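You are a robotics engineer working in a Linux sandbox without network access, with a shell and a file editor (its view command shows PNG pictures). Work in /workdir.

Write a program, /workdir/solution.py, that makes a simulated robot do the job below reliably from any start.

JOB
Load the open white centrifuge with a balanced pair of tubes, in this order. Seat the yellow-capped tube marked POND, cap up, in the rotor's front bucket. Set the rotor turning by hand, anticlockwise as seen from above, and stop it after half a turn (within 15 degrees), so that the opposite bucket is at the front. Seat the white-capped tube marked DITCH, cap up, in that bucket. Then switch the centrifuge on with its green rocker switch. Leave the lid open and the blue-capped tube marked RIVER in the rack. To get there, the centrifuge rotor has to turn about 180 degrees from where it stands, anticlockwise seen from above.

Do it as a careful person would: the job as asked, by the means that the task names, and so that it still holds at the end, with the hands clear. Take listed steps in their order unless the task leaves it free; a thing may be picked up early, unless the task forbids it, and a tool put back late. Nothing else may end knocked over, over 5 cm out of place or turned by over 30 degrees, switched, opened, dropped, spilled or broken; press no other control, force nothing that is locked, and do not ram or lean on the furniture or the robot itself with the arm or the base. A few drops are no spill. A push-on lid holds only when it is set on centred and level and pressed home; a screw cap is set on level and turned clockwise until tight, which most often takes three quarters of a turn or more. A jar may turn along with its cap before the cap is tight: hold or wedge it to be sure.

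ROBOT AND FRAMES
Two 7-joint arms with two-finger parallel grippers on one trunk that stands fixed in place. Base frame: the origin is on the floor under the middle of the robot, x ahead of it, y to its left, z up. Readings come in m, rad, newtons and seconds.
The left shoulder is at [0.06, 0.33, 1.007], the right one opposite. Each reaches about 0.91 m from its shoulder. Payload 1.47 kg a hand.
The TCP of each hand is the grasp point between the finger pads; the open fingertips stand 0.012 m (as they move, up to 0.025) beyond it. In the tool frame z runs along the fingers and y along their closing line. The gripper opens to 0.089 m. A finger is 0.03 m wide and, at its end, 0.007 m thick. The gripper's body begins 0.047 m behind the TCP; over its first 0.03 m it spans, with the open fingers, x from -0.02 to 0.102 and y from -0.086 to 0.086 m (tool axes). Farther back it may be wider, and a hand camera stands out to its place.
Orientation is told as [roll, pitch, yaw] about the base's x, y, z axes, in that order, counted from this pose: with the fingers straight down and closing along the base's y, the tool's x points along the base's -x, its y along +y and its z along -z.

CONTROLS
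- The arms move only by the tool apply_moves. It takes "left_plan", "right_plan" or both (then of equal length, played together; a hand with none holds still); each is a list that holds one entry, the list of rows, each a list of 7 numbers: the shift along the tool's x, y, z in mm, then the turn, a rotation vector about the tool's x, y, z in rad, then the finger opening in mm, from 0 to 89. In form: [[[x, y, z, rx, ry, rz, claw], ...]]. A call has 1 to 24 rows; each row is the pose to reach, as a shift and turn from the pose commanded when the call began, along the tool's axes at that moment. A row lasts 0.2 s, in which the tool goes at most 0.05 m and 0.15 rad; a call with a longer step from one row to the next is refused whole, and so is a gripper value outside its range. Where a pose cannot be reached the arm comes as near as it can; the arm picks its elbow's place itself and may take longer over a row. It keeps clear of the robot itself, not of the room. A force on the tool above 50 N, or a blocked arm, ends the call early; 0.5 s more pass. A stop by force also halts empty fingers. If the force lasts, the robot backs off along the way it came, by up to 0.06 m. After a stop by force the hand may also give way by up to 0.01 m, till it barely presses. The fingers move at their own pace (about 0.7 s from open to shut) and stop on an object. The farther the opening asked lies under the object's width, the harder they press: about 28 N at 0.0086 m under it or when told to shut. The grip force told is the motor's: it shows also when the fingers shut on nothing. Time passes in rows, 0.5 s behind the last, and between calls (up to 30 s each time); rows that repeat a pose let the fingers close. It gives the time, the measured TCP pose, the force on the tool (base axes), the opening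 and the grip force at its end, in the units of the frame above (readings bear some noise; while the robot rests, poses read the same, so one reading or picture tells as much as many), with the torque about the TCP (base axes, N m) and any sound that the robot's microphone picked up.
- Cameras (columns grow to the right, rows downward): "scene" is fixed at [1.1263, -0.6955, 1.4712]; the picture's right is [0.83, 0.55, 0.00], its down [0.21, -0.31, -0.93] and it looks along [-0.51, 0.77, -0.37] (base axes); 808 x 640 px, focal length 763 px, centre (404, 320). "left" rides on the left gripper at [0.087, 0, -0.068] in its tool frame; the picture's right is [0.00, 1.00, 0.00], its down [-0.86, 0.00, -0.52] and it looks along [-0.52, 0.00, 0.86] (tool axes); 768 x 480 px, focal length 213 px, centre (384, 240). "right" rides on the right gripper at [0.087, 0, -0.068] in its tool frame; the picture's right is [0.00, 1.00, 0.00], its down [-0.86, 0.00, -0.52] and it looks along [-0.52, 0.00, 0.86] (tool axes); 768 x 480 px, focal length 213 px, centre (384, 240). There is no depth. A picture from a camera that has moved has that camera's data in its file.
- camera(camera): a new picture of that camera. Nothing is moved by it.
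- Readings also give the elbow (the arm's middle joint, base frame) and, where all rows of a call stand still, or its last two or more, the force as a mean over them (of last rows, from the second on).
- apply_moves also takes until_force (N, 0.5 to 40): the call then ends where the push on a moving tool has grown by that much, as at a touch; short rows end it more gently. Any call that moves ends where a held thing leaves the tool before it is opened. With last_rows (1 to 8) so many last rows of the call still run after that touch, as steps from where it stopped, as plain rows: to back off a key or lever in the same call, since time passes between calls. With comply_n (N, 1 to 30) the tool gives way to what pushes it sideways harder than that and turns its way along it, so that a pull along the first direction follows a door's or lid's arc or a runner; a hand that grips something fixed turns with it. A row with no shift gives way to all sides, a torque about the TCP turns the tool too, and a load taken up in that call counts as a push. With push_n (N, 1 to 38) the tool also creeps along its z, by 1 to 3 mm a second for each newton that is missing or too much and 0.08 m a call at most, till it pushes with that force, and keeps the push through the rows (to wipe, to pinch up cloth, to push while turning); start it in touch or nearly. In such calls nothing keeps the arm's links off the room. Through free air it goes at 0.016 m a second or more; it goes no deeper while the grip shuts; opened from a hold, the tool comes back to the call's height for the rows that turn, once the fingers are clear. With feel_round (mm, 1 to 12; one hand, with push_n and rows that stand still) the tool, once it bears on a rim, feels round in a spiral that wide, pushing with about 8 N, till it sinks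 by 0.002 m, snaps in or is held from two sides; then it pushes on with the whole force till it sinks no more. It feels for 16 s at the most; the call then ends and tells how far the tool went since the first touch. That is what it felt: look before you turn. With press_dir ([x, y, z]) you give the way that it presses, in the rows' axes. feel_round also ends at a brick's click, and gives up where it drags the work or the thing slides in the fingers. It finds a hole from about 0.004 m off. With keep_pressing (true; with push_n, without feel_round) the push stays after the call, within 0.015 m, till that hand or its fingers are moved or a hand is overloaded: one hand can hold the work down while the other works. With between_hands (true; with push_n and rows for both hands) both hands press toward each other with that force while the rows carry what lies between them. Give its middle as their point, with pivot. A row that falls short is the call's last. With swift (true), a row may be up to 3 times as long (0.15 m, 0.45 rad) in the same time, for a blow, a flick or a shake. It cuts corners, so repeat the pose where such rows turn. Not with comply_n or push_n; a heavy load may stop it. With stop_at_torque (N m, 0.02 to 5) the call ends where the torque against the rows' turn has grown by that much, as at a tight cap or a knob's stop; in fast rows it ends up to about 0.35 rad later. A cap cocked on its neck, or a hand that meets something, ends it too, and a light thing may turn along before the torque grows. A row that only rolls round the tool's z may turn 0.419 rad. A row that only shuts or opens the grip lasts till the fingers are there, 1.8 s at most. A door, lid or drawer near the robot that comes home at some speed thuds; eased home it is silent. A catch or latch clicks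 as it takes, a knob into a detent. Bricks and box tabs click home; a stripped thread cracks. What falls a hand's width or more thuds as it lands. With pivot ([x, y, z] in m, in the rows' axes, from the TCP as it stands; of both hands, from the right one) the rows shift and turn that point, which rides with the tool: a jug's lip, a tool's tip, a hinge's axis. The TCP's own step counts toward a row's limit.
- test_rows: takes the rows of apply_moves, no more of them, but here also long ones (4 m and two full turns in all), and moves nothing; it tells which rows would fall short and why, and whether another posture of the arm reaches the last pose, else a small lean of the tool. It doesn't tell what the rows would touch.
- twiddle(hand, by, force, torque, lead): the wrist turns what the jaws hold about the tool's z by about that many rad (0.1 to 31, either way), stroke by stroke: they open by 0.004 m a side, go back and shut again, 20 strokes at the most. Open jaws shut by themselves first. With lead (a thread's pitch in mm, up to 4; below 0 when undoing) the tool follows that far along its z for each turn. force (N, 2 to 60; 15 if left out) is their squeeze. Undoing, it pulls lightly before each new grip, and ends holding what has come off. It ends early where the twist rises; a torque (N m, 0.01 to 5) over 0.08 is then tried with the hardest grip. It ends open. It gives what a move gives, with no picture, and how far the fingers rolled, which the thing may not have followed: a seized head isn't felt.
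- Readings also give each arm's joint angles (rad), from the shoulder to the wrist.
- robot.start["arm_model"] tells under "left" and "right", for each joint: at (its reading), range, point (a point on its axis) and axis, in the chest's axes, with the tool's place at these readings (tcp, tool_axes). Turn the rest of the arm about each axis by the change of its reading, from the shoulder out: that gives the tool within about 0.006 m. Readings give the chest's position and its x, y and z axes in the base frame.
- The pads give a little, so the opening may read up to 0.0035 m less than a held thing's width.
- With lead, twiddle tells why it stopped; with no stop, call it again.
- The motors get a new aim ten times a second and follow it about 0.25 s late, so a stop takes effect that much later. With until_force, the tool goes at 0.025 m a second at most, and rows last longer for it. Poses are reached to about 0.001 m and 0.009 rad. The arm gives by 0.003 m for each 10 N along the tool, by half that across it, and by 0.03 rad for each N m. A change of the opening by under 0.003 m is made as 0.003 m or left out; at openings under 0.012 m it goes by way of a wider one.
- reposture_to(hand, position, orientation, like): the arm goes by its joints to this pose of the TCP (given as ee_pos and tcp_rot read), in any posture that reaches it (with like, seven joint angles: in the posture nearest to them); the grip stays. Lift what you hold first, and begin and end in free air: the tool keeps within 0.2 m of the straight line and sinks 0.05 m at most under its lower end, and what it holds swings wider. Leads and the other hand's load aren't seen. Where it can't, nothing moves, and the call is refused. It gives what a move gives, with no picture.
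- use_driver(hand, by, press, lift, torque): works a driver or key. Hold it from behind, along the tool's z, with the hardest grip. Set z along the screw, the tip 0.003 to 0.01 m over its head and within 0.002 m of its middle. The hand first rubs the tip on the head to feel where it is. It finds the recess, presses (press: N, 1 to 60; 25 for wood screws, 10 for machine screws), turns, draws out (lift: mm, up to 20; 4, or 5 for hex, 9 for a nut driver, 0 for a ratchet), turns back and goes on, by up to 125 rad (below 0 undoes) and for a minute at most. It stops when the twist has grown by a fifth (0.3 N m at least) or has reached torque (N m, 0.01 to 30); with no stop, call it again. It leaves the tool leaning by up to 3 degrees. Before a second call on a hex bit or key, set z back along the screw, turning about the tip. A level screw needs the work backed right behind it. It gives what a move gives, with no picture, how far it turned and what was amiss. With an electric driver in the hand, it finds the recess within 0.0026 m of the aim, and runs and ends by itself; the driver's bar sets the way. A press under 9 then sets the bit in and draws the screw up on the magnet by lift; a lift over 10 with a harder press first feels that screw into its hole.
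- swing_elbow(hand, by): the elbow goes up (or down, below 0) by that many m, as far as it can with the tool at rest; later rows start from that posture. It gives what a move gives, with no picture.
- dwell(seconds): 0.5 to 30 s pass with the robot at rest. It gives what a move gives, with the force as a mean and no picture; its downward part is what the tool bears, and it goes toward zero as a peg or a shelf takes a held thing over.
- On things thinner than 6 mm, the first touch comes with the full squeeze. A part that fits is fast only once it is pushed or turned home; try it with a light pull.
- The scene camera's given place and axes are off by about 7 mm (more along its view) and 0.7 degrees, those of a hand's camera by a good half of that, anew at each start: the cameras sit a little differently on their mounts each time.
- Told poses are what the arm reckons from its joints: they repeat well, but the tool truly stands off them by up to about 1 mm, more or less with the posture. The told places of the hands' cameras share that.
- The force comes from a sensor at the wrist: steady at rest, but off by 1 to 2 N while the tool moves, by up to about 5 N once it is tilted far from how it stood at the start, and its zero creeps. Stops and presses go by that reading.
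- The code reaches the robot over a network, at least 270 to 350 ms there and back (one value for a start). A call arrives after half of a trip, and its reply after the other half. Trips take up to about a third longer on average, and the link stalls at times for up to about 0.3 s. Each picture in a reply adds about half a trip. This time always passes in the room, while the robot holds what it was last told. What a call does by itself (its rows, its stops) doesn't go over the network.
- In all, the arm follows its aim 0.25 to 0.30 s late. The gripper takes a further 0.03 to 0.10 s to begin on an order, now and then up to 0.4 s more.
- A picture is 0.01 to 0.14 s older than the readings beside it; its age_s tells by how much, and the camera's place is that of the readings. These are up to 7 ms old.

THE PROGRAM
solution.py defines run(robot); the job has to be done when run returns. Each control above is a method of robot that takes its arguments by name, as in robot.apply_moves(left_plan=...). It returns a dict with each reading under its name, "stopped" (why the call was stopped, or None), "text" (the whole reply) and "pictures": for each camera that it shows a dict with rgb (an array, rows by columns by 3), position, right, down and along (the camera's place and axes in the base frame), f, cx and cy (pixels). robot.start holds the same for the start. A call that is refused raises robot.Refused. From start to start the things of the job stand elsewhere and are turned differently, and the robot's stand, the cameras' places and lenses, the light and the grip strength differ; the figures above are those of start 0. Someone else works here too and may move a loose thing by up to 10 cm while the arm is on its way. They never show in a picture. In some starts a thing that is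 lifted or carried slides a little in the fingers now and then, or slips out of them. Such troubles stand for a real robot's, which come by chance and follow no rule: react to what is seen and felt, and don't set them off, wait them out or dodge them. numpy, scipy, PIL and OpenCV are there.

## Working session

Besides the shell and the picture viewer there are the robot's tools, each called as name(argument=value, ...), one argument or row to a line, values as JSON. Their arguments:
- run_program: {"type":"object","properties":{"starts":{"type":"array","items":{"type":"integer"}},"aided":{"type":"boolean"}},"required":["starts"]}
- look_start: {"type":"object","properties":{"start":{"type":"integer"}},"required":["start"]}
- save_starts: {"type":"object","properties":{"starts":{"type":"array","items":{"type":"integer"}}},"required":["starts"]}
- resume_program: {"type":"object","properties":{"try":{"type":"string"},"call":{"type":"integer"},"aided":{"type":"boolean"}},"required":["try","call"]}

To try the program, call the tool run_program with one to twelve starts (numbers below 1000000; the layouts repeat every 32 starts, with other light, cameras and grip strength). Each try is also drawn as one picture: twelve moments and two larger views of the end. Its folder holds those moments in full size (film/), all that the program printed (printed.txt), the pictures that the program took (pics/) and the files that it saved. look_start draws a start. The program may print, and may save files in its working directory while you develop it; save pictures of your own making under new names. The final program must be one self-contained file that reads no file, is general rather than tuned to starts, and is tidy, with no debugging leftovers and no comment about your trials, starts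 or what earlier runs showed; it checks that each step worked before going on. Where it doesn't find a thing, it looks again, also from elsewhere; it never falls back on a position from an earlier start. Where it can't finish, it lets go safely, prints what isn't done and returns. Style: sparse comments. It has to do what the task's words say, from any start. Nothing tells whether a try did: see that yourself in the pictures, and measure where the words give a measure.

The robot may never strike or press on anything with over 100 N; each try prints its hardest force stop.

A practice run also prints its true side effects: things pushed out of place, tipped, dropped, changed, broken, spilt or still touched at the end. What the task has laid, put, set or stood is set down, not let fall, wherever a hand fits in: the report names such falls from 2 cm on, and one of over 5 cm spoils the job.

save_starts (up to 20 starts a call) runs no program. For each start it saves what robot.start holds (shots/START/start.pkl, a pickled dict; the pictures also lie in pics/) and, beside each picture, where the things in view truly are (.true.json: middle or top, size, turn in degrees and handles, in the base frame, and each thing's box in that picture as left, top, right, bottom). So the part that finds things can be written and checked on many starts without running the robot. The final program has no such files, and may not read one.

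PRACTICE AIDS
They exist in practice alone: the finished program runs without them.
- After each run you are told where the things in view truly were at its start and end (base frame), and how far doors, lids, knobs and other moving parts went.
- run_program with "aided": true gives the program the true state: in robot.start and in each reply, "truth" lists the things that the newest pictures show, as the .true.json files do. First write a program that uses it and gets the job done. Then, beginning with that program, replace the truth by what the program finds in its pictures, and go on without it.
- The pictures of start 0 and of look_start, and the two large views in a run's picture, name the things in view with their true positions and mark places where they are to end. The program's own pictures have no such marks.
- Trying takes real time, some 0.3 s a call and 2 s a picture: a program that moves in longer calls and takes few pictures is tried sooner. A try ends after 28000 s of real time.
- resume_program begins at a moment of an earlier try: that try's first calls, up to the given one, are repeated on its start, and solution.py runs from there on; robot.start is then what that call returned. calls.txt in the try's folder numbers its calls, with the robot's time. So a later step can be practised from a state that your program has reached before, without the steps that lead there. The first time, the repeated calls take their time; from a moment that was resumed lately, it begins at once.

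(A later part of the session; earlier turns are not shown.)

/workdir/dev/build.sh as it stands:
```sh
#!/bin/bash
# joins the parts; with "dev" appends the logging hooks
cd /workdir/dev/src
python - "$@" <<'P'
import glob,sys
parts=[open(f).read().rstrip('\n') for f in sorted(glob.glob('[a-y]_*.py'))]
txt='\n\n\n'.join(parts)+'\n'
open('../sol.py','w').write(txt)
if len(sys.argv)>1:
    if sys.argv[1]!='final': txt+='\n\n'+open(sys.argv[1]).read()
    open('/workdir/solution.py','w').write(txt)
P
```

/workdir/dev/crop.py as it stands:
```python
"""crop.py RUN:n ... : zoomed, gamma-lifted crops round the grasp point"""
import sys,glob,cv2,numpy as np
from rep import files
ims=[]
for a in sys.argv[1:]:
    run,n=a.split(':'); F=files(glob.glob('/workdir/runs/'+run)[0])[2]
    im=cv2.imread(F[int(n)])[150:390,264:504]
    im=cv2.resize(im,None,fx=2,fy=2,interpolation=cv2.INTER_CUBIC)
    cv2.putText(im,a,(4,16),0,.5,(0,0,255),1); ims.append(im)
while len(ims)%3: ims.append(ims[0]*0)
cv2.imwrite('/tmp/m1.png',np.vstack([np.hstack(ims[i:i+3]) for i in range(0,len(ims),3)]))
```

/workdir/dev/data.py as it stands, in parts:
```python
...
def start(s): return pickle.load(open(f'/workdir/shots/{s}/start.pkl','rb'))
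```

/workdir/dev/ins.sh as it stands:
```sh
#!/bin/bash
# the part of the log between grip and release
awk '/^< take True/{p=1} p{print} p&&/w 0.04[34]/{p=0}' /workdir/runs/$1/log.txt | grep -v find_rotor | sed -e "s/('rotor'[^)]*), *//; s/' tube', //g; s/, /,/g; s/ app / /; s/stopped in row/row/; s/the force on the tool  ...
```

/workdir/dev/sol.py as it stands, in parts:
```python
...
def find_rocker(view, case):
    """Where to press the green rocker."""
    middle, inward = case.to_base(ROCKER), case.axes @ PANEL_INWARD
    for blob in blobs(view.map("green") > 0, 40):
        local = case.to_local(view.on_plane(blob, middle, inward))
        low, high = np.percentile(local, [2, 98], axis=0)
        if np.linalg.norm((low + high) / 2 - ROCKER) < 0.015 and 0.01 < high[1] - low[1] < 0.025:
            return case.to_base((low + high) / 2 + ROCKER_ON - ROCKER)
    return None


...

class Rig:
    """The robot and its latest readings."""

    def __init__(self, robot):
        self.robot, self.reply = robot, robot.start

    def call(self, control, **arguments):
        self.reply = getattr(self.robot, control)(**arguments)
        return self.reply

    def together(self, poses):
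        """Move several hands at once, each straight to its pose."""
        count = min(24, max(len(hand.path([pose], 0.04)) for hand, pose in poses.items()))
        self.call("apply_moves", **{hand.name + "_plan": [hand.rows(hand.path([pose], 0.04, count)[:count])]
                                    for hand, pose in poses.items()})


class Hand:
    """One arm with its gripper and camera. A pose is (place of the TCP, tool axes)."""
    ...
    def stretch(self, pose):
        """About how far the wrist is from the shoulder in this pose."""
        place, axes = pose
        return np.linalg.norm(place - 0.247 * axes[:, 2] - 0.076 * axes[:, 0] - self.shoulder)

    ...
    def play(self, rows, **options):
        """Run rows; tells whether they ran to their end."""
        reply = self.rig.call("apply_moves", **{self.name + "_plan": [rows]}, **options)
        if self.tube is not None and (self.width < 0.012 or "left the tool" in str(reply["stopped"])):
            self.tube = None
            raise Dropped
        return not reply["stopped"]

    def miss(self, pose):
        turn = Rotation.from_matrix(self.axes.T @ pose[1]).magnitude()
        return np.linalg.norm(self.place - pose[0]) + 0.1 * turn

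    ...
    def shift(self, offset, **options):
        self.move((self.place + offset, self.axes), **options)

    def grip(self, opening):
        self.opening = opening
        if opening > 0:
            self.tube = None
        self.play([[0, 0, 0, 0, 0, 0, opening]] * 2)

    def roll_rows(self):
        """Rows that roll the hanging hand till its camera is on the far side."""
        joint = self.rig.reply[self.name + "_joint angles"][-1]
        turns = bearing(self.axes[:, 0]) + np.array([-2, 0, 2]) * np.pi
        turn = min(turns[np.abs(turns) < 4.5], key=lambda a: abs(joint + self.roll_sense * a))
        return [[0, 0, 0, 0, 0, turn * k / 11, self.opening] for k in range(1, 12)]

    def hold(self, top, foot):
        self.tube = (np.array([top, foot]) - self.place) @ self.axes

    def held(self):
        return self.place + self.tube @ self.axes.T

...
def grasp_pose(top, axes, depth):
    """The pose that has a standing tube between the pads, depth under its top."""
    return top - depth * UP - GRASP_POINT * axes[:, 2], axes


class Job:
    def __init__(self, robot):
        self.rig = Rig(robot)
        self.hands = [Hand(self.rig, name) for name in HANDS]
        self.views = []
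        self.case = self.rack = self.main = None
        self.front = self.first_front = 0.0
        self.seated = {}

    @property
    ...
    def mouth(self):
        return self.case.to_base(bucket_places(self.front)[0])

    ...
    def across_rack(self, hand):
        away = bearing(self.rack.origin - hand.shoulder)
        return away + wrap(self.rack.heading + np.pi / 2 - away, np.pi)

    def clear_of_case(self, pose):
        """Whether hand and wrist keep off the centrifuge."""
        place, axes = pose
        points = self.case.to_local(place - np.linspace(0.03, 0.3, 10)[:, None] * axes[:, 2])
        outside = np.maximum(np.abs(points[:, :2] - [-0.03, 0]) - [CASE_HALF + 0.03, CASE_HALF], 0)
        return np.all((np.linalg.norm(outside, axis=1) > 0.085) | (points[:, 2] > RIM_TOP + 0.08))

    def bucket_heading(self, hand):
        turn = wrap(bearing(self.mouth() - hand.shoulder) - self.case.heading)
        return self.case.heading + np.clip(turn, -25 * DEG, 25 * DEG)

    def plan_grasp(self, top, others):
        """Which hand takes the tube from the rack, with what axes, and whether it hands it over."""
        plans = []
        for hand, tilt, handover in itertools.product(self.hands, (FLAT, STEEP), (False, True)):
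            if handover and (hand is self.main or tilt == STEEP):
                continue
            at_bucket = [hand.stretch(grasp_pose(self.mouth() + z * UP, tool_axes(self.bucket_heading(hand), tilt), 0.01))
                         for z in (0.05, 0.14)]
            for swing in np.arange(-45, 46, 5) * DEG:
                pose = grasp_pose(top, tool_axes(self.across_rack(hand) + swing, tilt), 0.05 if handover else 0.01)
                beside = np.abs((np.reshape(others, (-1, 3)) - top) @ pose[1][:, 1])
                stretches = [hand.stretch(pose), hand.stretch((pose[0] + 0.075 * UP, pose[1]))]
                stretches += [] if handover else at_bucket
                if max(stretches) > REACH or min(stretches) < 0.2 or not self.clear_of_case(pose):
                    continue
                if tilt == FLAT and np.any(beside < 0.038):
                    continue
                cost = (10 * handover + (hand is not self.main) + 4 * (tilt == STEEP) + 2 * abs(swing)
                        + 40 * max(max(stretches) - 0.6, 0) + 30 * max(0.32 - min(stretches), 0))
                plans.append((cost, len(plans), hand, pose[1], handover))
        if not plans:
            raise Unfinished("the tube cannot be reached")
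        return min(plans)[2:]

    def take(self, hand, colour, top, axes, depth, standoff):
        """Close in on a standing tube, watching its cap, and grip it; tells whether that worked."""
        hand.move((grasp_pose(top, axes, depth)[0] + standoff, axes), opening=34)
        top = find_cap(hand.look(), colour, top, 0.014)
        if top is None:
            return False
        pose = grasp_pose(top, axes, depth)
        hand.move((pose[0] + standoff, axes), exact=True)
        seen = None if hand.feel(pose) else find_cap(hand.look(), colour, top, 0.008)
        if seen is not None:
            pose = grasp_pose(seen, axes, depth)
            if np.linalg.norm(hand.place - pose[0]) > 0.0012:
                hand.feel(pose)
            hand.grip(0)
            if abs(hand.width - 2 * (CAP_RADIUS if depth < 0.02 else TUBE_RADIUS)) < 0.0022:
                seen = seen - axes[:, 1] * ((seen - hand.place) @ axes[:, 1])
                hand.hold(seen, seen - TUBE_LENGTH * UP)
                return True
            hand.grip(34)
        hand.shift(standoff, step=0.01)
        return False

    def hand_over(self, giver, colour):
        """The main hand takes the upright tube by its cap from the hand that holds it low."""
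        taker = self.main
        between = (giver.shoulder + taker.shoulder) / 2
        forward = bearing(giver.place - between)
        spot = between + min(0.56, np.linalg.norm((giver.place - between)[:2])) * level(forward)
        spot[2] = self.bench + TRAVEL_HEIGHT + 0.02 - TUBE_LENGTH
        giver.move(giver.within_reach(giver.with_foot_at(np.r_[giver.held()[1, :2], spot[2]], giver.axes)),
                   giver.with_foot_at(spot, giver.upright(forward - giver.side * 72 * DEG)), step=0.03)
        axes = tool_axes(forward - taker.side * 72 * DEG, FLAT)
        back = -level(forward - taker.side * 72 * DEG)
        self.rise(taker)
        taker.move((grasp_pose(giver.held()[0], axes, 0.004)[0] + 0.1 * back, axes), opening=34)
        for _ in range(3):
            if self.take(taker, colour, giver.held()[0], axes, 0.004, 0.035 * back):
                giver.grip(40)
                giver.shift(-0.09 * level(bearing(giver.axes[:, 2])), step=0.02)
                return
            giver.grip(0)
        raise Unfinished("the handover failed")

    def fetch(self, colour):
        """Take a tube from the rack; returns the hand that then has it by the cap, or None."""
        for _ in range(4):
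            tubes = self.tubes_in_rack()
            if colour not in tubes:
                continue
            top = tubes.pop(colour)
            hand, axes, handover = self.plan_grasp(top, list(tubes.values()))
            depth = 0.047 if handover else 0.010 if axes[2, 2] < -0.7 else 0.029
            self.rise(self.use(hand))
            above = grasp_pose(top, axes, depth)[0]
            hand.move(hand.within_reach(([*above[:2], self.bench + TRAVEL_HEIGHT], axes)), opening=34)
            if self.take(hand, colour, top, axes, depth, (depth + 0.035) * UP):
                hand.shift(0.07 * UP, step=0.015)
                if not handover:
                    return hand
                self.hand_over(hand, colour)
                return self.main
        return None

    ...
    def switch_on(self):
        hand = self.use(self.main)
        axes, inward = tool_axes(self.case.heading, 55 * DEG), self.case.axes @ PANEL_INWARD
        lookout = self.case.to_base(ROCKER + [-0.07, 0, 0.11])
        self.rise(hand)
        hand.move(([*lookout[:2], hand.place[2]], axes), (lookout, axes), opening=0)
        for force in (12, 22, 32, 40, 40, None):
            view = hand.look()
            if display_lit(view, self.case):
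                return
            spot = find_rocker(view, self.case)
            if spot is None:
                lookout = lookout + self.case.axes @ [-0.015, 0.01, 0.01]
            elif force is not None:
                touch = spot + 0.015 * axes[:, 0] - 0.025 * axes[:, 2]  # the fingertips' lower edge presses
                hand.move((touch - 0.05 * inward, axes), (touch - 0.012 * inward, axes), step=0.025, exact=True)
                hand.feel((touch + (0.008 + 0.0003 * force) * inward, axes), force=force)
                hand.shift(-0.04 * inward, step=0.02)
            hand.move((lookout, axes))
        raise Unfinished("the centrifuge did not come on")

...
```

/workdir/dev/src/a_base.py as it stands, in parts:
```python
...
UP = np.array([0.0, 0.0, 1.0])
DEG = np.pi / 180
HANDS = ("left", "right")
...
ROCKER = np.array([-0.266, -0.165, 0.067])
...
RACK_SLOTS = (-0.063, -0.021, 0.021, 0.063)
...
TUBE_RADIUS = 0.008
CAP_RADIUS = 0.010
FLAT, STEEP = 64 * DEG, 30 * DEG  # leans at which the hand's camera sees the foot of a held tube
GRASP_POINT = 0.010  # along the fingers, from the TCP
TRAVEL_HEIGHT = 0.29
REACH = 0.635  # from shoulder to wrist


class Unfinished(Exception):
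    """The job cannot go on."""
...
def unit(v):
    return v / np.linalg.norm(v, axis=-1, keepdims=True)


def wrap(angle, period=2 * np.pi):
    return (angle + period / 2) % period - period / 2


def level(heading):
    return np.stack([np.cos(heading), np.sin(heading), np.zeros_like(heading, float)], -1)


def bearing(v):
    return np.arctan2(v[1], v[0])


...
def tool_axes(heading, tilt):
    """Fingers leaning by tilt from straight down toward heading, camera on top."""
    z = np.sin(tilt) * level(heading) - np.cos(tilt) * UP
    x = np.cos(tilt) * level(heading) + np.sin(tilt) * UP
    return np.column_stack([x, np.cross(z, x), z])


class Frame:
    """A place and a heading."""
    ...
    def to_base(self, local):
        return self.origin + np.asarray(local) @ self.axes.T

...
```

View /tmp/m1.png

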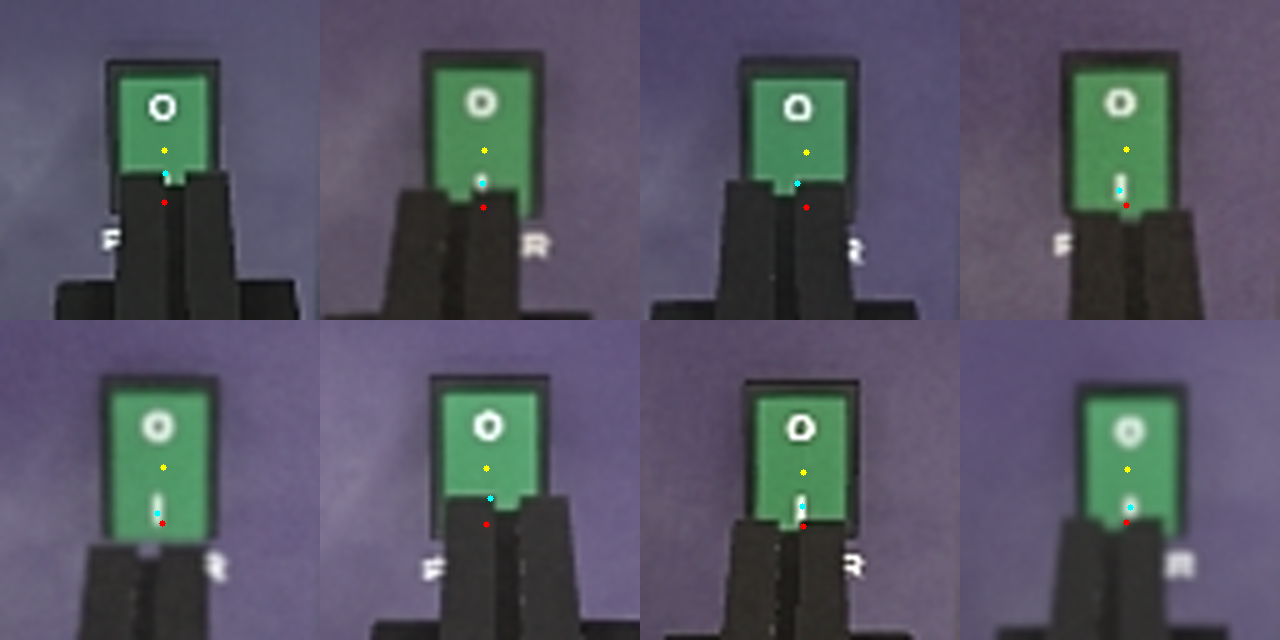

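```bash
cd /workdir/dev
cat > ed.py <<'E'
def sub(f,a,b):
    f='/workdir/dev/src/'+f; s=open(f).read(); assert s.count(a)==1,(f,a,s.count(a)); open(f,'w').write(s.replace(a,b))
def between(f,a,b,new):
    f='/workdir/dev/src/'+f; s=open(f).read(); assert s.count(a)==1,(f,a,s.count(a))
    i=s.index(a); j=s.index(b,i+1) if b else len(s); open(f,'w').write(s[:i]+new+s[j:])
A,B,C,D,J='a_base.py','b_view.py','c_find.py','d_hand.py','e_job.py'
E
python - <<'E'
from ed import *
sub(A,'''GRASP_POINT = 0.010  # along the fingers, from the TCP
''','''GRASP_POINT = 0.010  # along the fingers, from the TCP
ON_CAP, UNDER_CAP, LOW = 0.010, 0.029, 0.045  # holds on a tube, down from its top
APPROACH = 32  # opening in mm
''')
sub(J,'''class Job:
''','''def clear_of_tubes(pose, tops):
    """Whether the hand, coming down to this pose, keeps off these standing tubes."""
    points = np.reshape(tops, (-1, 1, 3)) - np.linspace(0, 0.07, 15)[:, None] * UP
    x, y, z = ((points - pose[0]) @ pose[1]).T
    body = z < -0.038
    half = np.where(body, 0.06, APPROACH / 2000 + 0.0075 + 0.55 * np.maximum(0.005 - z, 0))
    return not np.any((z < 0.03) & (x > -0.028) & (body | (x < 0.02)) & (np.abs(y) < half + CAP_RADIUS))


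class Job:
''')
between(J,'    def plan_grasp(','    def take(','''    def plan_grasp(self, top, others):
        """Which hand takes the tube from the rack, with what axes and hold, and whether it hands it over."""
        ways = ((FLAT, UNDER_CAP, False, 0), (STEEP, LOW, False, 2), (FLAT, ON_CAP, False, 6),
                (STEEP, ON_CAP, False, 7), (FLAT, LOW, True, 10))
        plans = []
        for hand, (tilt, depth, handover, cost) in itertools.product(self.hands, ways):
            if handover and hand is self.main:
                continue
            axes = tool_axes(self.bucket_heading(hand), tilt)
            at_bucket = [] if handover else [grasp_pose(self.mouth() + z * UP, axes, depth) for z in (0.05, 0.14)]
            for swing in np.arange(-60, 61, 5) * DEG:
                pose = grasp_pose(top, tool_axes(self.across_rack(hand) + swing, tilt), depth)
                stretches = [hand.stretch(p) for p in (pose, (pose[0] + 0.075 * UP, pose[1]), *at_bucket)]
                near, far = min(stretches), max(stretches)
                if 0.2 < near and far < REACH and self.clear_of_case(pose) and clear_of_tubes(pose, others):
                    strain = 40 * max(far - 0.6, 0) + 30 * max(0.3 - near, 0) + 2 * abs(swing)
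                    plans.append((cost + strain + (hand is not self.main), len(plans), hand, pose[1], depth, handover))
        if not plans:
            raise Unfinished("the tube cannot be reached")
        return min(plans)[2:]

''')
sub(J,'''            hand, axes, handover = self.plan_grasp(top, list(tubes.values()))
            depth = 0.047 if handover else 0.010 if axes[2, 2] < -0.7 else 0.029
''','''            hand, axes, depth, handover = self.plan_grasp(top, list(tubes.values()))
''')
s=open('src/e_job.py').read().replace('opening=34','opening=APPROACH').replace('hand.grip(34)','hand.grip(APPROACH)'); open('src/e_job.py','w').write(s)
sub(J,'ROCKER + [-0.07, 0, 0.11]','ROCKER + [-0.09, 0, 0.11]')
sub(C,'''        if np.linalg.norm((low + high) / 2 - ROCKER) < 0.015 and 0.01 < high[1] - low[1] < 0.025:
''','''        if np.linalg.norm((low + high) / 2 - ROCKER) < 0.015 and np.all(np.abs((high - low)[:2] - 0.02) < 0.008):
''')
E
./build.sh ../hook.py; cat data.py | head -30; cat > t_plan.py <<'E'
import pickle,glob,json,numpy as np,sol,sys
from sol import *
class R: pass
for n in range(22):
    s=pickle.load(open('../shots/%d/start.pkl'%n,'rb'))
    T={}
    for f in glob.glob('../shots/%d/pics/*.true.json'%n):
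        j=json.load(open(f)); 
        for t in (j if isinstance(j,list) else j.get('things',j.get('truth'))): T.setdefault(t['name'],[]).append(t)
    if 'tube rack' not in T or 'centrifuge rotor' not in T: print(n,'?',[k for k in T if 'ra' in k or 'rot' in k]); continue
    r=R(); r.start=s; Hand.view_of=lambda *a:None
    j=Job(r); rk=T['tube rack'][0]; h=wrap((rk.get('turn',rk.get('turned',rk.get('yaw')))+90)*DEG)
    j.rack=Frame([*rk['centre'][:2],.91],h-np.pi/2); j.case=Frame([*T['centrifuge rotor'][0]['centre'][:2],.91],round(h/DEG/45)*45*DEG)
    j.main=min(j.hands,key=lambda x:np.linalg.norm(j.mouth()-x.shoulder))
    b,y,_,w=j.rack.to_base([(x,0,.122) for x in RACK_SLOTS]); o=''
    for top,oth in((y,[b,w]),(w,[b])):
        hd,ax,d,ho=j.plan_grasp(top,oth); o+=' | %s h%.0f t%.0f d%.0f %s st%.2f'%(hd.name[0],(bearing(ax[:,2])-h)/DEG,np.arccos(-ax[2,2])/DEG,d*1000,'HO' if ho else '',hd.stretch(grasp_pose(top,ax,d)))
    print(n,j.case.origin[:2],j.rack.origin[:2],round(h/DEG),o)
E
python t_plan.py
```

```text
import pickle,numpy as np,json,glob,cv2,os
def pic(path):
    j=json.load(open(path[:-4]+'.json')); j['rgb']=cv2.imread(path)[...,::-1].copy(); return j
def truth(s):
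    T={}
    for f in glob.glob(f'/workdir/shots/{s}/pics/*.true.json'):
        j=json.load(open(f)); j=j if isinstance(j,list) else j.get('things',j)
        for t in j: T.setdefault(t['name'],{})[tuple(t.get('centre',t.get('top',[0]))) ]=t
    return {k:list(v.values()) for k,v in T.items()}
def start(s): return pickle.load(open(f'/workdir/shots/{s}/start.pkl','rb'))
0 [0.89 0.22] [ 0.64  -0.159] 0  | l h0 t64 d29  st0.57 | l h-15 t64 d29  st0.58
1 ? ['centrifuge rotor', 'cuvette rack']
2 [0.89 0.22] [ 0.598 -0.13 ] 0  | l h0 t64 d29  st0.52 | l h0 t64 d29  st0.59
3 [0.84 0.27] [ 0.59  -0.122] 0  | l h0 t64 d29  st0.51 | l h0 t64 d29  st0.58
4 ? ['centrifuge rotor']
5 [ 0.785 -0.403] [ 0.308 -0.421] -45  | r h60 t30 d45  st0.22 | r h-55 t64 d29  st0.28
6 [0.84 0.17] [ 0.628 -0.18 ] 0  | l h-0 t64 d29  st0.58 | l h-20 t64 d29  st0.58
7 [0.474 0.714] [0.499 0.244] 45  | l h-0 t64 d29  st0.35 | l h-0 t64 d29  st0.44
8 ? ['centrifuge rotor']
9 ? ['centrifuge rotor']
10 [0.84 0.27] [ 0.508 -0.08 ] 0  | l h0 t64 d29  st0.43 | l h0 t64 d29  st0.51
11 [0.84 0.27] [ 0.655 -0.08 ] 0  | l h-0 t64 d29  st0.51 | l h-0 t64 d29  st0.58
12 [0.89 0.22] [ 0.59 -0.13] 0  | l h-0 t64 d29  st0.51 | l h-0 t64 d29  st0.59
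13 [0.84 0.17] [ 0.64 -0.18] 0  | l h-0 t64 d29  st0.58 | l h-20 t64 d29  st0.59
14 ? ['centrifuge rotor']
15 ? ['centrifuge rotor']
16 ? ['centrifuge rotor']
17 ? ['centrifuge rotor']
18 [0.84 0.17] [ 0.59  -0.142] 0  | l h5 t64 d29  st0.55 | l h-5 t64 d29  st0.58
19 [0.89 0.27] [ 0.686 -0.08 ] 0  | l h-0 t64 d29  st0.53 | l h-5 t64 d29  st0.58
20 ? ['centrifuge rotor']
21 ? ['centrifuge rotor']
```

```bash
cd /workdir/dev && python - <<'E'
from ed import *
between(D,'class Rig:','    def together(','''class Rig:
    """The robot, its hands and its latest readings."""

    def __init__(self, robot):
        self.robot, self.reply = robot, robot.start
        self.hands = [Hand(self, name) for name in HANDS]

    def call(self, control, **arguments):
        self.reply = getattr(self.robot, control)(**arguments)
        holders = [hand for hand in self.hands if hand.tube is not None]
        for hand in holders:
            if hand.width < 1.5 * TUBE_RADIUS:
                hand.tube = None
        if holders and all(hand.tube is None for hand in holders):
            raise Dropped
        return self.reply

''')
between(D,'        reply = self.rig.call("apply_moves", **{self.name','    def miss(','''        return not self.rig.call("apply_moves", **{self.name + "_plan": [rows]}, **options)["stopped"]

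''')
sub(D,'''    def roll_rows(self):''','''    def regrip(self, down):
        """Take a new hold farther down a tube that the other hand has too."""
        top, foot = self.held()
        self.grip(APPROACH)
        self.shift(down * unit(foot - top), exact=True)
        self.hold(top, foot)
        self.grip(0)
        return self.tube is not None

    def roll_rows(self):''')
sub(J,'''        self.hands = [Hand(self.rig, name) for name in HANDS]
''','''        self.hands = self.rig.hands
''')
sub(J,'''            if self.take(taker, colour, giver.held()[0], axes, 0.004, 0.035 * back):
                giver.grip(40)
                giver.shift(-0.09 * level(bearing(giver.axes[:, 2])), step=0.02)
                return
            giver.grip(0)
''','''            if self.take(taker, colour, giver.held()[0], axes, 0.004, 0.035 * back):
                if giver.regrip(0.026) and not taker.regrip(UNDER_CAP - 0.004):
                    break
                giver.grip(40)
                giver.shift(-0.09 * level(bearing(giver.axes[:, 2])), step=0.02)
                return
''')
E
./build.sh ../hook.py; python -c "import sol"
```

```text
(no output)
```

run_program(
  starts=[5,16,12,6,9,0],
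  aided=true,
)

```text
start 5: the program ran to its end; ended at 178 s after 79 calls; force stops 0; side effects: none; picture: runs/015_start5/film.png
truly, at the start (base frame, m): centrifuge tube middle [0.323, -0.406, 0.973], turned -135.0 degrees; centrifuge front bucket top [0.707, -0.325, 1.02], turned -135.0 degrees; centrifuge rotor middle [0.785, -0.403, 1.041], turned to 0.0 degrees (shut 0.0, open 180.0); centrifuge tube middle [0.264, -0.466, 0.973], turned -135.0 degrees; centrifuge back bucket top [0.863, -0.48, 1.02], turned -135.0 degrees; centrifuge power switch middle [0.482, -0.333, 0.975], turned to -7.0 degrees (shut -7.0, open 7.0); centrifuge stop button middle [0.529, -0.274, 0.968], slid to -0.0 (shut 0.0, open 0.004); centrifuge start button middle [0.572, -0.232, 0.968], slid to -0.0 (shut 0.0, open 0.004); centrifuge tube middle [0.353, -0.377, 0.973], turned -135.0 degrees; centrifuge time dial middle [0.638, -0.157, 0.972], turned to 0.0 degrees (shut 0.0, open 180.0); tube rack middle [0.308, -0.421, 0.935], turned -135.0 degrees
truly, at the end (base frame, m): centrifuge tube middle [0.863, -0.479, 1.079], turned 6.0 degrees; centrifuge front bucket top [0.863, -0.48, 1.02], turned 45.0 degrees; centrifuge rotor middle [0.785, -0.403, 1.041], turned to 180.0 degrees (shut 0.0, open 180.0); centrifuge tube middle [0.705, -0.325, 1.079], turned -56.0 degrees; centrifuge back bucket top [0.707, -0.325, 1.02], turned 45.0 degrees; centrifuge power switch middle [0.481, -0.333, 0.975], turned to 7.0 degrees (shut -7.0, open 7.0); centrifuge tube middle [0.353, -0.377, 0.973], turned -135.0 degrees; centrifuge stop button middle [0.529, -0.274, 0.968], slid to -0.0 (shut 0.0, open 0.004); tube rack middle [0.308, -0.421, 0.935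], turned -135.0 degrees; centrifuge start button middle [0.572, -0.232, 0.968], slid to -0.0 (shut 0.0, open 0.004)
truly, parts that move: centrifuge rotor turns from 0 (shut) to 180 (open) degrees: 0 at the start, -0.1 to 180 on the way, 180 at the end; centrifuge power switch turns from -7 (shut) to 7 (open) degrees: -7 at the start, -7 to 7 on the way, 7 at the end; centrifuge stop button slides from 0 (shut) to 4 (open) mm: -0 at the start, -0 to -0 on the way, -0 at the end; centrifuge start button slides from 0 (shut) to 4 (open) mm: -0 at the start, -0 to -0 on the way, -0 at the end; centrifuge time dial turns from 0 (shut) to 180 (open) degrees: 0 at the start, 0 to 0 on the way, 0 at the end; centrifuge speed dial turns from 0 (shut) to 180 (open) degrees: 0 at the start, 0 to 0 on the way, 0 at the end; centrifuge lid turns from 0 (shut) to 85 (open) degrees: 85 at the start, 85 to 85 on the way, 85 at the end; photometer wavelength dial turns from 0 (shut) to 240 (open) degrees: 0 at the start, 0 to 0 on the way, 0 at the end
Done.

start 16: the program ran to its end; ended at 240 s after 121 calls; force stops 0; side effects: none; picture: runs/015_start16/film.png
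truly, at the start (base frame, m): centrifuge tube middle [0.775, -0.159, 0.973], turned -90.0 degrees; centrifuge front bucket top [0.73, 0.17, 1.02], turned -90.0 degrees; centrifuge rotor middle [0.84, 0.17, 1.041], turned to 0.0 degrees (shut 0.0, open 180.0); centrifuge tube middle [0.775, -0.243, 0.973], turned -90.0 degrees; centrifuge back bucket top [0.95, 0.17, 1.02], turned -90.0 degrees; centrifuge power switch middle [0.576, 0.005, 0.975], turned to -7.0 degrees (shut -7.0, open 7.0); photometer read button middle [0.635, -0.58, 0.961], slid to -0.0 (shut 0.0, open 0.004); photometer power switch middle [0.646, -0.67, 0.97], turned to 7.0 degrees (shut -7.0, open 7.0); photometer zero button middle [0.635, -0.51, 0.961], slid to -0.0 (shut 0.0, open 0.004); cuvette middle [0.59, -0.796, 0.939], turned -90.0 degrees; cuvette middle [0.59, -0.832, 0.939], turned -90.0 degrees; photometer wavelength dial middle [0.643, -0.405, 0.975], turned to 0.0 degrees (shut 0.0, open 240.0); centrifuge start button middle [0.568, 0.14, 0.968], slid to -0.0 (shut 0.0, open 0.004); centrifuge stop button middle [0.568, 0.08, 0.968], slid to -0.0 (shut 0.0, open 0.004); centrifuge time dial middle [0.562, 0.24, 0.972], turned to 0.0 degrees (shut 0.0, open 180.0); cuvette middle [0.59, -0.868, 0.939], turned -90.0 degrees
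truly, at the end (base frame, m): centrifuge tube middle [0.951, 0.16, 1.079], turned 109.0 degrees; centrifuge front bucket top [0.949, 0.159, 1.02], turned 84.0 degrees; centrifuge rotor middle [0.84, 0.17, 1.041], turned to 174.4 degrees (shut 0.0, open 180.0); centrifuge tube middle [0.785, 0.111, 1.029], turned -121.0 degrees; centrifuge back bucket top [0.731, 0.181, 1.02], turned 84.0 degrees; centrifuge power switch middle [0.576, 0.005, 0.975], turned to -7.0 degrees (shut -7.0, open 7.0); centrifuge speed dial middle [0.57, 0.33, 0.978], turned to 0.0 degrees (shut 0.0, open 180.0); centrifuge time dial middle [0.562, 0.24, 0.972], turned to 0.0 degrees (shut 0.0, open 180.0); centrifuge start button middle [0.568, 0.14, 0.968], slid to -0.0 (shut 0.0, open 0.004)
truly, parts that move: centrifuge rotor turns from 0 (shut) to 180 (open) degrees: 0 at the start, 0 to 180 on the way, 174.4 at the end; centrifuge power switch turns from -7 (shut) to 7 (open) degrees: -7 at the start, -7 to -7 on the way, -7 at the end; photometer read button slides from 0 (shut) to 4 (open) mm: -0 at the start, -0 to -0 on the way, -0 at the end; photometer power switch turns from -7 (shut) to 7 (open) degrees: 7 at the start, 7 to 7 on the way, 7 at the end; photometer zero button slides from 0 (shut) to 4 (open) mm: -0 at the start, -0 to -0 on the way, -0 at the end; photometer wavelength dial turns from 0 (shut) to 240 (open) degrees: 0 at the start, 0 to 0 on the way, 0 at the end; centrifuge start button slides from 0 (shut) to 4 (open) mm: -0 at the start, -0 to -0 on the way, -0 at the end; centrifuge stop button slides from 0 (shut) to 4 (open) mm: -0 at the start, -0 to -0 on the way, -0 at the end
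Stopped: the white tube did not go into the bucket. Not done: seat the white tube; check the load; switch the centrifuge on.

start 12: the program ran to its end; ended at 194 s after 85 calls; force stops 0; side effects: none; picture: runs/015_start12/film.png
truly, at the start (base frame, m): centrifuge tube middle [0.59, -0.109, 0.973], turned -90.0 degrees; centrifuge rotor middle [0.89, 0.22, 1.041], turned to 0.0 degrees (shut 0.0, open 180.0); centrifuge tube middle [0.59, -0.193, 0.973], turned -90.0 degrees; centrifuge power switch middle [0.626, 0.055, 0.975], turned to -7.0 degrees (shut -7.0, open 7.0); centrifuge stop button middle [0.618, 0.13, 0.968], slid to -0.0 (shut 0.0, open 0.004); centrifuge start button middle [0.618, 0.19, 0.968], slid to -0.0 (shut 0.0, open 0.004); centrifuge time dial middle [0.612, 0.29, 0.972], turned to 0.0 degrees (shut 0.0, open 180.0); centrifuge tube middle [0.59, -0.067, 0.973], turned -90.0 degrees; centrifuge speed dial middle [0.62, 0.38, 0.978], turned to 0.0 degrees (shut 0.0, open 180.0); tube rack middle [0.59, -0.13, 0.935], turned -90.0 degrees
truly, at the end (base frame, m): centrifuge tube middle [1.001, 0.22, 1.079], turned 89.0 degrees; centrifuge front bucket top [1.0, 0.219, 1.02], turned 90.0 degrees; centrifuge rotor middle [0.89, 0.22, 1.041], turned to 179.5 degrees (shut 0.0, open 180.0); centrifuge tube middle [0.779, 0.221, 1.079], turned -98.0 degrees; centrifuge power switch middle [0.626, 0.055, 0.975], turned to 7.0 degrees (shut -7.0, open 7.0); centrifuge time dial middle [0.612, 0.29, 0.972], turned to 0.0 degrees (shut 0.0, open 180.0); centrifuge speed dial middle [0.62, 0.38, 0.978], turned to 0.0 degrees (shut 0.0, open 180.0); centrifuge start button middle [0.618, 0.19, 0.968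], slid to -0.0 (shut 0.0, open 0.004)
truly, parts that move: centrifuge rotor turns from 0 (shut) to 180 (open) degrees: 0 at the start, 0 to 179.5 on the way, 179.5 at the end; centrifuge power switch turns from -7 (shut) to 7 (open) degrees: -7 at the start, -7 to 7 on the way, 7 at the end; centrifuge stop button slides from 0 (shut) to 4 (open) mm: -0 at the start, -0 to -0 on the way, -0 at the end; centrifuge start button slides from 0 (shut) to 4 (open) mm: -0 at the start, -0 to -0 on the way, -0 at the end; centrifuge time dial turns from 0 (shut) to 180 (open) degrees: 0 at the start, 0 to 0 on the way, 0 at the end; centrifuge speed dial turns from 0 (shut) to 180 (open) degrees: 0 at the start, 0 to 0 on the way, 0 at the end; centrifuge lid turns from 0 (shut) to 85 (open) degrees: 85 at the start, 85 to 85 on the way, 85 at the end; photometer wavelength dial turns from 0 (shut) to 240 (open) degrees: 0 at the start, 0 to 0 on the way, 0 at the end
Done.

start 6: the program ran to its end; ended at 226 s after 117 calls; force stops 0; side effects: none; picture: runs/015_start6/film.png
truly, at the start (base frame, m): centrifuge tube middle [0.628, -0.159, 0.973], turned -90.0 degrees; centrifuge rotor middle [0.84, 0.17, 1.041], turned to 0.0 degrees (shut 0.0, open 180.0); centrifuge tube middle [0.628, -0.243, 0.973], turned -90.0 degrees; centrifuge power switch middle [0.576, 0.005, 0.975], turned to -7.0 degrees (shut -7.0, open 7.0); centrifuge tube middle [0.628, -0.117, 0.973], turned -90.0 degrees; tube rack middle [0.628, -0.18, 0.935], turned -90.0 degrees; centrifuge stop button middle [0.568, 0.08, 0.968], slid to -0.0 (shut 0.0, open 0.004); centrifuge start button middle [0.568, 0.14, 0.968], slid to -0.0 (shut 0.0, open 0.004); centrifuge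 time dial middle [0.562, 0.24, 0.972], turned to 0.0 degrees (shut 0.0, open 180.0)
truly, at the end (base frame, m): centrifuge tube middle [0.952, 0.169, 1.079], turned 84.0 degrees; centrifuge front bucket top [0.95, 0.17, 1.02], turned 90.0 degrees; centrifuge rotor middle [0.84, 0.17, 1.041], turned to 180.0 degrees (shut 0.0, open 180.0); centrifuge tube middle [0.707, 0.267, 1.019], turned -28.0 degrees; centrifuge back bucket top [0.73, 0.17, 1.02], turned 90.0 degrees; centrifuge power switch middle [0.576, 0.005, 0.975], turned to -7.0 degrees (shut -7.0, open 7.0); centrifuge speed dial middle [0.57, 0.33, 0.978], turned to 0.0 degrees (shut 0.0, open 180.0); centrifuge time dial middle [0.562, 0.24, 0.972], turned to 0.0 degrees (shut 0.0, open 180.0); centrifuge start button middle [0.568, 0.14, 0.968], slid to -0.0 (shut 0.0, open 0.004)
truly, parts that move: centrifuge rotor turns from 0 (shut) to 180 (open) degrees: 0 at the start, 0 to 180 on the way, 180 at the end; centrifuge power switch turns from -7 (shut) to 7 (open) degrees: -7 at the start, -7 to -7 on the way, -7 at the end; centrifuge stop button slides from 0 (shut) to 4 (open) mm: -0 at the start, -0 to -0 on the way, -0 at the end; centrifuge start button slides from 0 (shut) to 4 (open) mm: -0 at the start, -0 to -0 on the way, -0 at the end; centrifuge time dial turns from 0 (shut) to 180 (open) degrees: 0 at the start, 0 to 0 on the way, 0 at the end; centrifuge speed dial turns from 0 (shut) to 180 (open) degrees: 0 at the start, 0 to 0 on the way, 0 at the end; centrifuge lid turns from 0 (shut) to 85 (open) degrees: 85 at the start, 85 to 85 on the way, 85 at the end; photometer wavelength dial turns from 0 (shut) to 240 (open) degrees: 0 at the start, 0 to 0 on the way, 0 at the end
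Stopped: the white tube did not go into the bucket. Not done: seat the white tube; check the load; switch the centrifuge on.

start 9: the program ran to its end; ended at 179 s after 80 calls; force stops 0; side effects: none; picture: runs/015_start9/film.png
truly, at the start (base frame, m): centrifuge tube middle [0.745, -0.109, 0.973], turned -90.0 degrees; centrifuge rotor middle [0.89, 0.22, 1.041], turned to 0.0 degrees (shut 0.0, open 180.0); centrifuge tube middle [0.745, -0.193, 0.973], turned -90.0 degrees; centrifuge back bucket top [1.0, 0.22, 1.02], turned -90.0 degrees; centrifuge power switch middle [0.626, 0.055, 0.975], turned to -7.0 degrees (shut -7.0, open 7.0); centrifuge start button middle [0.618, 0.19, 0.968], slid to -0.0 (shut 0.0, open 0.004); centrifuge stop button middle [0.618, 0.13, 0.968], slid to -0.0 (shut 0.0, open 0.004); centrifuge time dial middle [0.612, 0.29, 0.972], turned to 0.0 degrees (shut 0.0, open 180.0); centrifuge speed dial middle [0.62, 0.38, 0.978], turned to 0.0 degrees (shut 0.0, open 180.0)
truly, at the end (base frame, m): centrifuge tube middle [1.001, 0.22, 1.079], turned 87.0 degrees; centrifuge front bucket top [1.0, 0.219, 1.02], turned 90.0 degrees; centrifuge rotor middle [0.89, 0.22, 1.041], turned to 179.6 degrees (shut 0.0, open 180.0); centrifuge tube middle [0.779, 0.222, 1.079], turned -68.0 degrees; centrifuge power switch middle [0.626, 0.055, 0.975], turned to 7.0 degrees (shut -7.0, open 7.0); centrifuge time dial middle [0.612, 0.29, 0.972], turned to 0.0 degrees (shut 0.0, open 180.0); centrifuge speed dial middle [0.62, 0.38, 0.978], turned to 0.0 degrees (shut 0.0, open 180.0); centrifuge start button middle [0.618, 0.19, 0.968], slid to -0.0 (shut 0.0, open 0.004)
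truly, parts that move: centrifuge rotor turns from 0 (shut) to 180 (open) degrees: 0 at the start, 0 to 179.6 on the way, 179.6 at the end; centrifuge power switch turns from -7 (shut) to 7 (open) degrees: -7 at the start, -7 to 7 on the way, 7 at the end; centrifuge start button slides from 0 (shut) to 4 (open) mm: -0 at the start, -0 to -0 on the way, -0 at the end; centrifuge stop button slides from 0 (shut) to 4 (open) mm: -0 at the start, -0 to -0 on the way, -0 at the end; centrifuge time dial turns from 0 (shut) to 180 (open) degrees: 0 at the start, 0 to 0 on the way, 0 at the end; centrifuge speed dial turns from 0 (shut) to 180 (open) degrees: 0 at the start, 0 to 0 on the way, 0 at the end; centrifuge lid turns from 0 (shut) to 85 (open) degrees: 85 at the start, 85 to 85 on the way, 85 at the end; photometer wavelength dial turns from 0 (shut) to 240 (open) degrees: 0 at the start, 0 to 0 on the way, 0 at the end
Done.

start 0: the program ran to its end; ended at 187 s after 81 calls; force stops 0; side effects: none; picture: runs/015_start0/film.png
truly, at the start (base frame, m): centrifuge tube middle [0.64, -0.138, 0.973], turned -90.0 degrees; centrifuge rotor middle [0.89, 0.22, 1.041], turned to 0.0 degrees (shut 0.0, open 180.0); centrifuge tube middle [0.64, -0.222, 0.973], turned -90.0 degrees; centrifuge power switch middle [0.626, 0.055, 0.975], turned to -7.0 degrees (shut -7.0, open 7.0); centrifuge tube middle [0.64, -0.096, 0.973], turned -90.0 degrees; tube rack middle [0.64, -0.159, 0.935], turned -90.0 degrees
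truly, at the end (base frame, m): centrifuge tube middle [1.0, 0.217, 1.079], turned 81.0 degrees; centrifuge front bucket top [1.0, 0.218, 1.02], turned 89.0 degrees; centrifuge rotor middle [0.89, 0.22, 1.041], turned to 178.9 degrees (shut 0.0, open 180.0); centrifuge tube middle [0.78, 0.223, 1.079], turned -86.0 degrees; centrifuge power switch middle [0.626, 0.055, 0.975], turned to 7.0 degrees (shut -7.0, open 7.0); centrifuge time dial middle [0.612, 0.29, 0.972], turned to 0.0 degrees (shut 0.0, open 180.0); centrifuge speed dial middle [0.62, 0.38, 0.978], turned to 0.0 degrees (shut 0.0, open 180.0); centrifuge start button middle [0.618, 0.19, 0.968], slid to -0.0 (shut 0.0, open 0.004)
truly, parts that move: centrifuge rotor turns from 0 (shut) to 180 (open) degrees: 0 at the start, -0.5 to 178.9 on the way, 178.9 at the end; centrifuge power switch turns from -7 (shut) to 7 (open) degrees: -7 at the start, -7 to 7 on the way, 7 at the end; centrifuge time dial turns from 0 (shut) to 180 (open) degrees: 0 at the start, 0 to 0 on the way, 0 at the end; centrifuge speed dial turns from 0 (shut) to 180 (open) degrees: 0 at the start, 0 to 0 on the way, 0 at the end; centrifuge start button slides from 0 (shut) to 4 (open) mm: -0 at the start, -0 to -0 on the way, -0 at the end; centrifuge stop button slides from 0 (shut) to 4 (open) mm: -0 at the start, -0 to -0 on the way, -0 at the end; centrifuge lid turns from 0 (shut) to 85 (open) degrees: 85 at the start, 85 to 85 on the way, 85 at the end; photometer wavelength dial turns from 0 (shut) to 240 (open) degrees: 0 at the start, 0 to 0 on the way, 0 at the end
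Done.
```

```bash
cd /workdir/dev; ./ins.sh 015_start6 | sed -e 's/(\[0.95[^)]*),//; s/,(\[0.628[^)]*)//' | sed -n '11,40p'; echo; ./ins.sh 015_start16 | sed -e 's/(\[0.95[^)]*),//; s/,(\[0.775,-0.117[^)]*)//' | tail -70 | head -50
```

```text
< take True
 64 t141.0 l [0.6194,-0.2422,1.0773] R(h-15 t64) F [-0.2,-0.2,-0.3] w 0.0155 
> lower_in (left,white)
 65 t146.4 l [0.7229,0.1725,1.1917] R(h-14 t64) F [0.6,-0.3,-0.2] w 0.0155 
 66 pic left [([0.729,0.171,1.152],18)]
 find_cap (white) -> None
 find_foot () -> [0.7116,0.174,1.1003]
 67 t148.5 l [0.731,0.1708,1.1875] R(h-13 t71) F [-0.1,0.1,-0.3] w 0.0155 
 68 t149.6 l [0.7307,0.1694,1.1862] R(h-13 t71) F [0.0,-0.8,-0.2] w 0.0155 
 69 pic left [([0.741,0.168,1.148],11)]
 find_cap (white) -> [0.7462,0.1648,1.2119]
 find_foot () -> [0.7302,0.1698,1.0951]
 70 t151.4 l [0.7314,0.1705,1.1867] R(h-13 t71) F [0.3,-0.8,-0.2] w 0.0155 
 71 t153.3 l [0.731,0.1714,1.1849] R(h-14 t71) F [0.0,-1.1,-0.3] w 0.0155 
 72 t156.5 l [0.7308,0.1717,1.1618] R(h-13 t71) F [-1.2,-1.0,0.1] w 0.0155 STOP row 11 (left hand): until
 73 t158.9 l [0.7313,0.1694,1.1896] R(h-13 t71) F [-0.3,-0.8,-0.7] w 0.0155 
 74 pic left [([0.741,0.167,1.151],12)]
 find_cap (white) -> [0.7475,0.1645,1.2153]
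 find_foot () -> [0.73,0.1683,1.0986]
 75 t160.7 l [0.7325,0.1714,1.1862] R(h-14 t71) F [-0.1,-0.4,-0.1] w 0.0155 
 76 t161.9 l [0.7311,0.1705,1.1862] R(h-13 t71) F [0.2,-1.1,0.1] w 0.0155 
 77 t165.2 l [0.7309,0.171,1.159] R(h-14 t71) F [-0.8,-0.7,0.1] w 0.0155 STOP row 11 (left hand): until
 78 t167.7 l [0.7323,0.1705,1.1894] R(h-14 t71) F [0.3,-1.5,-0.3] w 0.0155 
 79 pic left [([0.742,0.17,1.151],12)]
 find_cap (white) -> [0.7485,0.1661,1.2151]
 find_foot () -> [0.7304,0.1715,1.0986]
 80 t170.6 l [0.7328,0.1675,1.1857] R(h-13 t71) F [-0.1,-0.7,-0.9] w 0.0155 
 81 t171.9 l [0.7327,0.1646,1.1852] R(h-13 t71) F [0.0,-0.3,-0.4] w 0.0155 
 82 t173.8 l [0.7322,0.1651,1.1826] R(h-13 t72) F [0.0,-0.3,-0.4] w 0.0155 STOP row 5 (left hand): until
 83 t175.1 l [0.7325,0.1697,1.1899] R(h-13 t70) F [0.1,-0.3,-0.7] w 0.0155 

 73 t168.0 r [0.733,0.1698,1.183] R(h25 t71) F [1.2,1.0,0.3] w 0.0157 
 74 t171.3 r [0.7305,0.1699,1.1548] R(h26 t71) F [0.5,2.0,-0.4] w 0.0157 STOP row 12 (right hand): until
 75 t172.9 r [0.7339,0.1698,1.1882] R(h26 t71) F [1.4,1.0,-0.2] w 0.0157 
 76 pic right [([0.742,0.174,1.151],13)]
 find_cap (white) -> [0.7501,0.177,1.214]
 find_foot () -> [0.7315,0.1682,1.0978]
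 77 t174.8 r [0.7324,0.17,1.1842] R(h25 t71) F [1.0,0.8,0.1] w 0.0157 
 78 t176.0 r [0.7329,0.1704,1.1835] R(h26 t71) F [0.9,1.0,0.2] w 0.0157 
 79 t179.1 r [0.7329,0.1704,1.1621] R(h26 t71) F [-0.5,1.2,0.5] w 0.0157 STOP row 10 (right hand): until
 80 t180.6 r [0.7331,0.1703,1.1879] R(h25 t71) F [0.8,0.9,-0.1] w 0.0157 
 81 pic right [([0.742,0.174,1.15],13)]
 find_cap (white) -> [0.749,0.1774,1.2138]
 find_foot () -> [0.7306,0.1682,1.0976]
 82 t182.5 r [0.7349,0.1665,1.1837] R(h26 t71) F [1.0,1.4,0.2] w 0.0157 
 83 t183.7 r [0.7343,0.1672,1.1831] R(h26 t71) F [1.2,1.2,0.0] w 0.0157 
 84 t185.5 r [0.7334,0.1669,1.1809] R(h26 t71) F [0.8,1.1,0.9] w 0.0157 STOP row 5 (right hand): until
 85 t186.8 r [0.7343,0.1706,1.1873] R(h25 t70) F [1.2,0.9,0.2] w 0.0157 
 86 pic right [([0.742,0.174,1.15],14)]
 find_cap (white) -> [0.7508,0.1781,1.2129]
 find_foot () -> [0.7306,0.1677,1.0971]
 87 t188.8 r [0.7361,0.1742,1.1833] R(h26 t71) F [1.3,1.1,0.0] w 0.0157 
 88 t191.8 r [0.7346,0.1737,1.1638] R(h26 t71) F [-0.5,1.7,0.1] w 0.0157 STOP row 10 (right hand): until
 89 t193.1 r [0.7352,0.17,1.1881] R(h25 t71) F [1.0,0.8,0.0] w 0.0157 
 90 pic right [([0.743,0.174,1.15],14)]
 find_cap (white) -> [0.751,0.1775,1.2138]
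 find_foot () -> [0.7308,0.1676,1.098]
 91 t195.0 r [0.7316,0.1739,1.184] R(h25 t71) F [1.2,0.8,0.2] w 0.0157 
 92 t197.1 r [0.7304,0.1738,1.1783] R(h26 t71) F [0.9,1.2,1.0] w 0.0157 STOP row 6 (right hand): until
 93 t198.4 r [0.7358,0.1749,1.1867] R(h26 t71) F [1.3,1.2,0.1] w 0.0157 
 94 pic right [([0.743,0.178,1.15],14)]
 find_cap (white) -> [0.7527,0.1821,1.2124]
 find_foot () -> [0.7313,0.1719,1.0968]
 95 t200.3 r [0.7389,0.1715,1.1837] R(h26 t71) F [1.2,1.2,-0.1] w 0.0157 
 96 t201.4 r [0.7381,0.1733,1.183] R(h26 t71) F [1.2,0.9,0.1] w 0.0157 
 97 t203.1 r [0.7374,0.1737,1.1777] R(h26 t71) F [-0.6,2.0,-0.3] w 0.0157 STOP row 4 (right hand): until
 98 t204.2 r [0.736,0.1746,1.187] R(h26 t71) F [1.2,1.1,-0.5] w 0.0157 
 99 pic right [([0.744,0.178,1.15],14)]
 find_cap (white) -> [0.7528,0.1818,1.2128]
 find_foot () -> [0.732,0.1712,1.0971]
 100 t206.2 r [0.7342,0.1789,1.1837] R(h26 t71) F [0.9,0.9,-0.2] w 0.0157 
 101 t209.5 r [0.732,0.1799,1.1556] R(h26 t71) F [-2.0,0.3,-0.2] w 0.0157 STOP row 12 (right hand): until
 102 t211.1 r [0.7369,0.1741,1.1875] R(h25 t70) F [1.2,1.1,-0.1] w 0.0161 
 103 pic right [([0.745,0.178,1.149],15)]
 find_cap (white) -> [0.7532,0.1811,1.2131]
 find_foot () -> [0.7319,0.1711,1.0974]
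 104 t213.0 r [0.7334,0.1755,1.1836] R(h26 t71) F [0.7,1.0,-0.3] w 0.0157 
 105 t216.5 r [0.7321,0.1779,1.155] R(h26 t72) F [-1.7,0.2,-1.0] w 0.0157 STOP row 12 (right hand): until
 106 t218.1 r [0.7367,0.1793,1.1882] R(h26 t71) F [1.0,1.1,-0.3] w 0.0161 
 107 pic right [([0.745,0.183,1.151],15)]
 find_cap (white) -> [0.754,0.1866,1.2138]
```

```bash
cd /workdir/dev
grep -n "pic right" ../runs/015_start16/log.txt | awk '{print $2}' | tr '\n' ' '; sed -i 's/\[150:390,264:504\]/[130:370,264:504]/' crop.py; python crop.py 015_start6:66 015_start6:69 015_start6:18 015_start16:68 015_start16:76 015_start5:19 2>&1 | tail -1; grep -h "pic" ../runs/015_start6/log.txt ../runs/015_start5/log.txt | awk '{print $1}' | tr '\n' ' '
```

```text
4 12 15 19 60 63 68 71 76 81 86 90 94 99 103 107 111 115 KeyError: 18
3 4 6 8 11 15 20 26 35 44 53 55 58 62 66 69 74 79 84 88 92 96 100 104 108 112 3 4 6 8 11 14 18 24 33 42 51 53 56 59 63 69 71 77 
```

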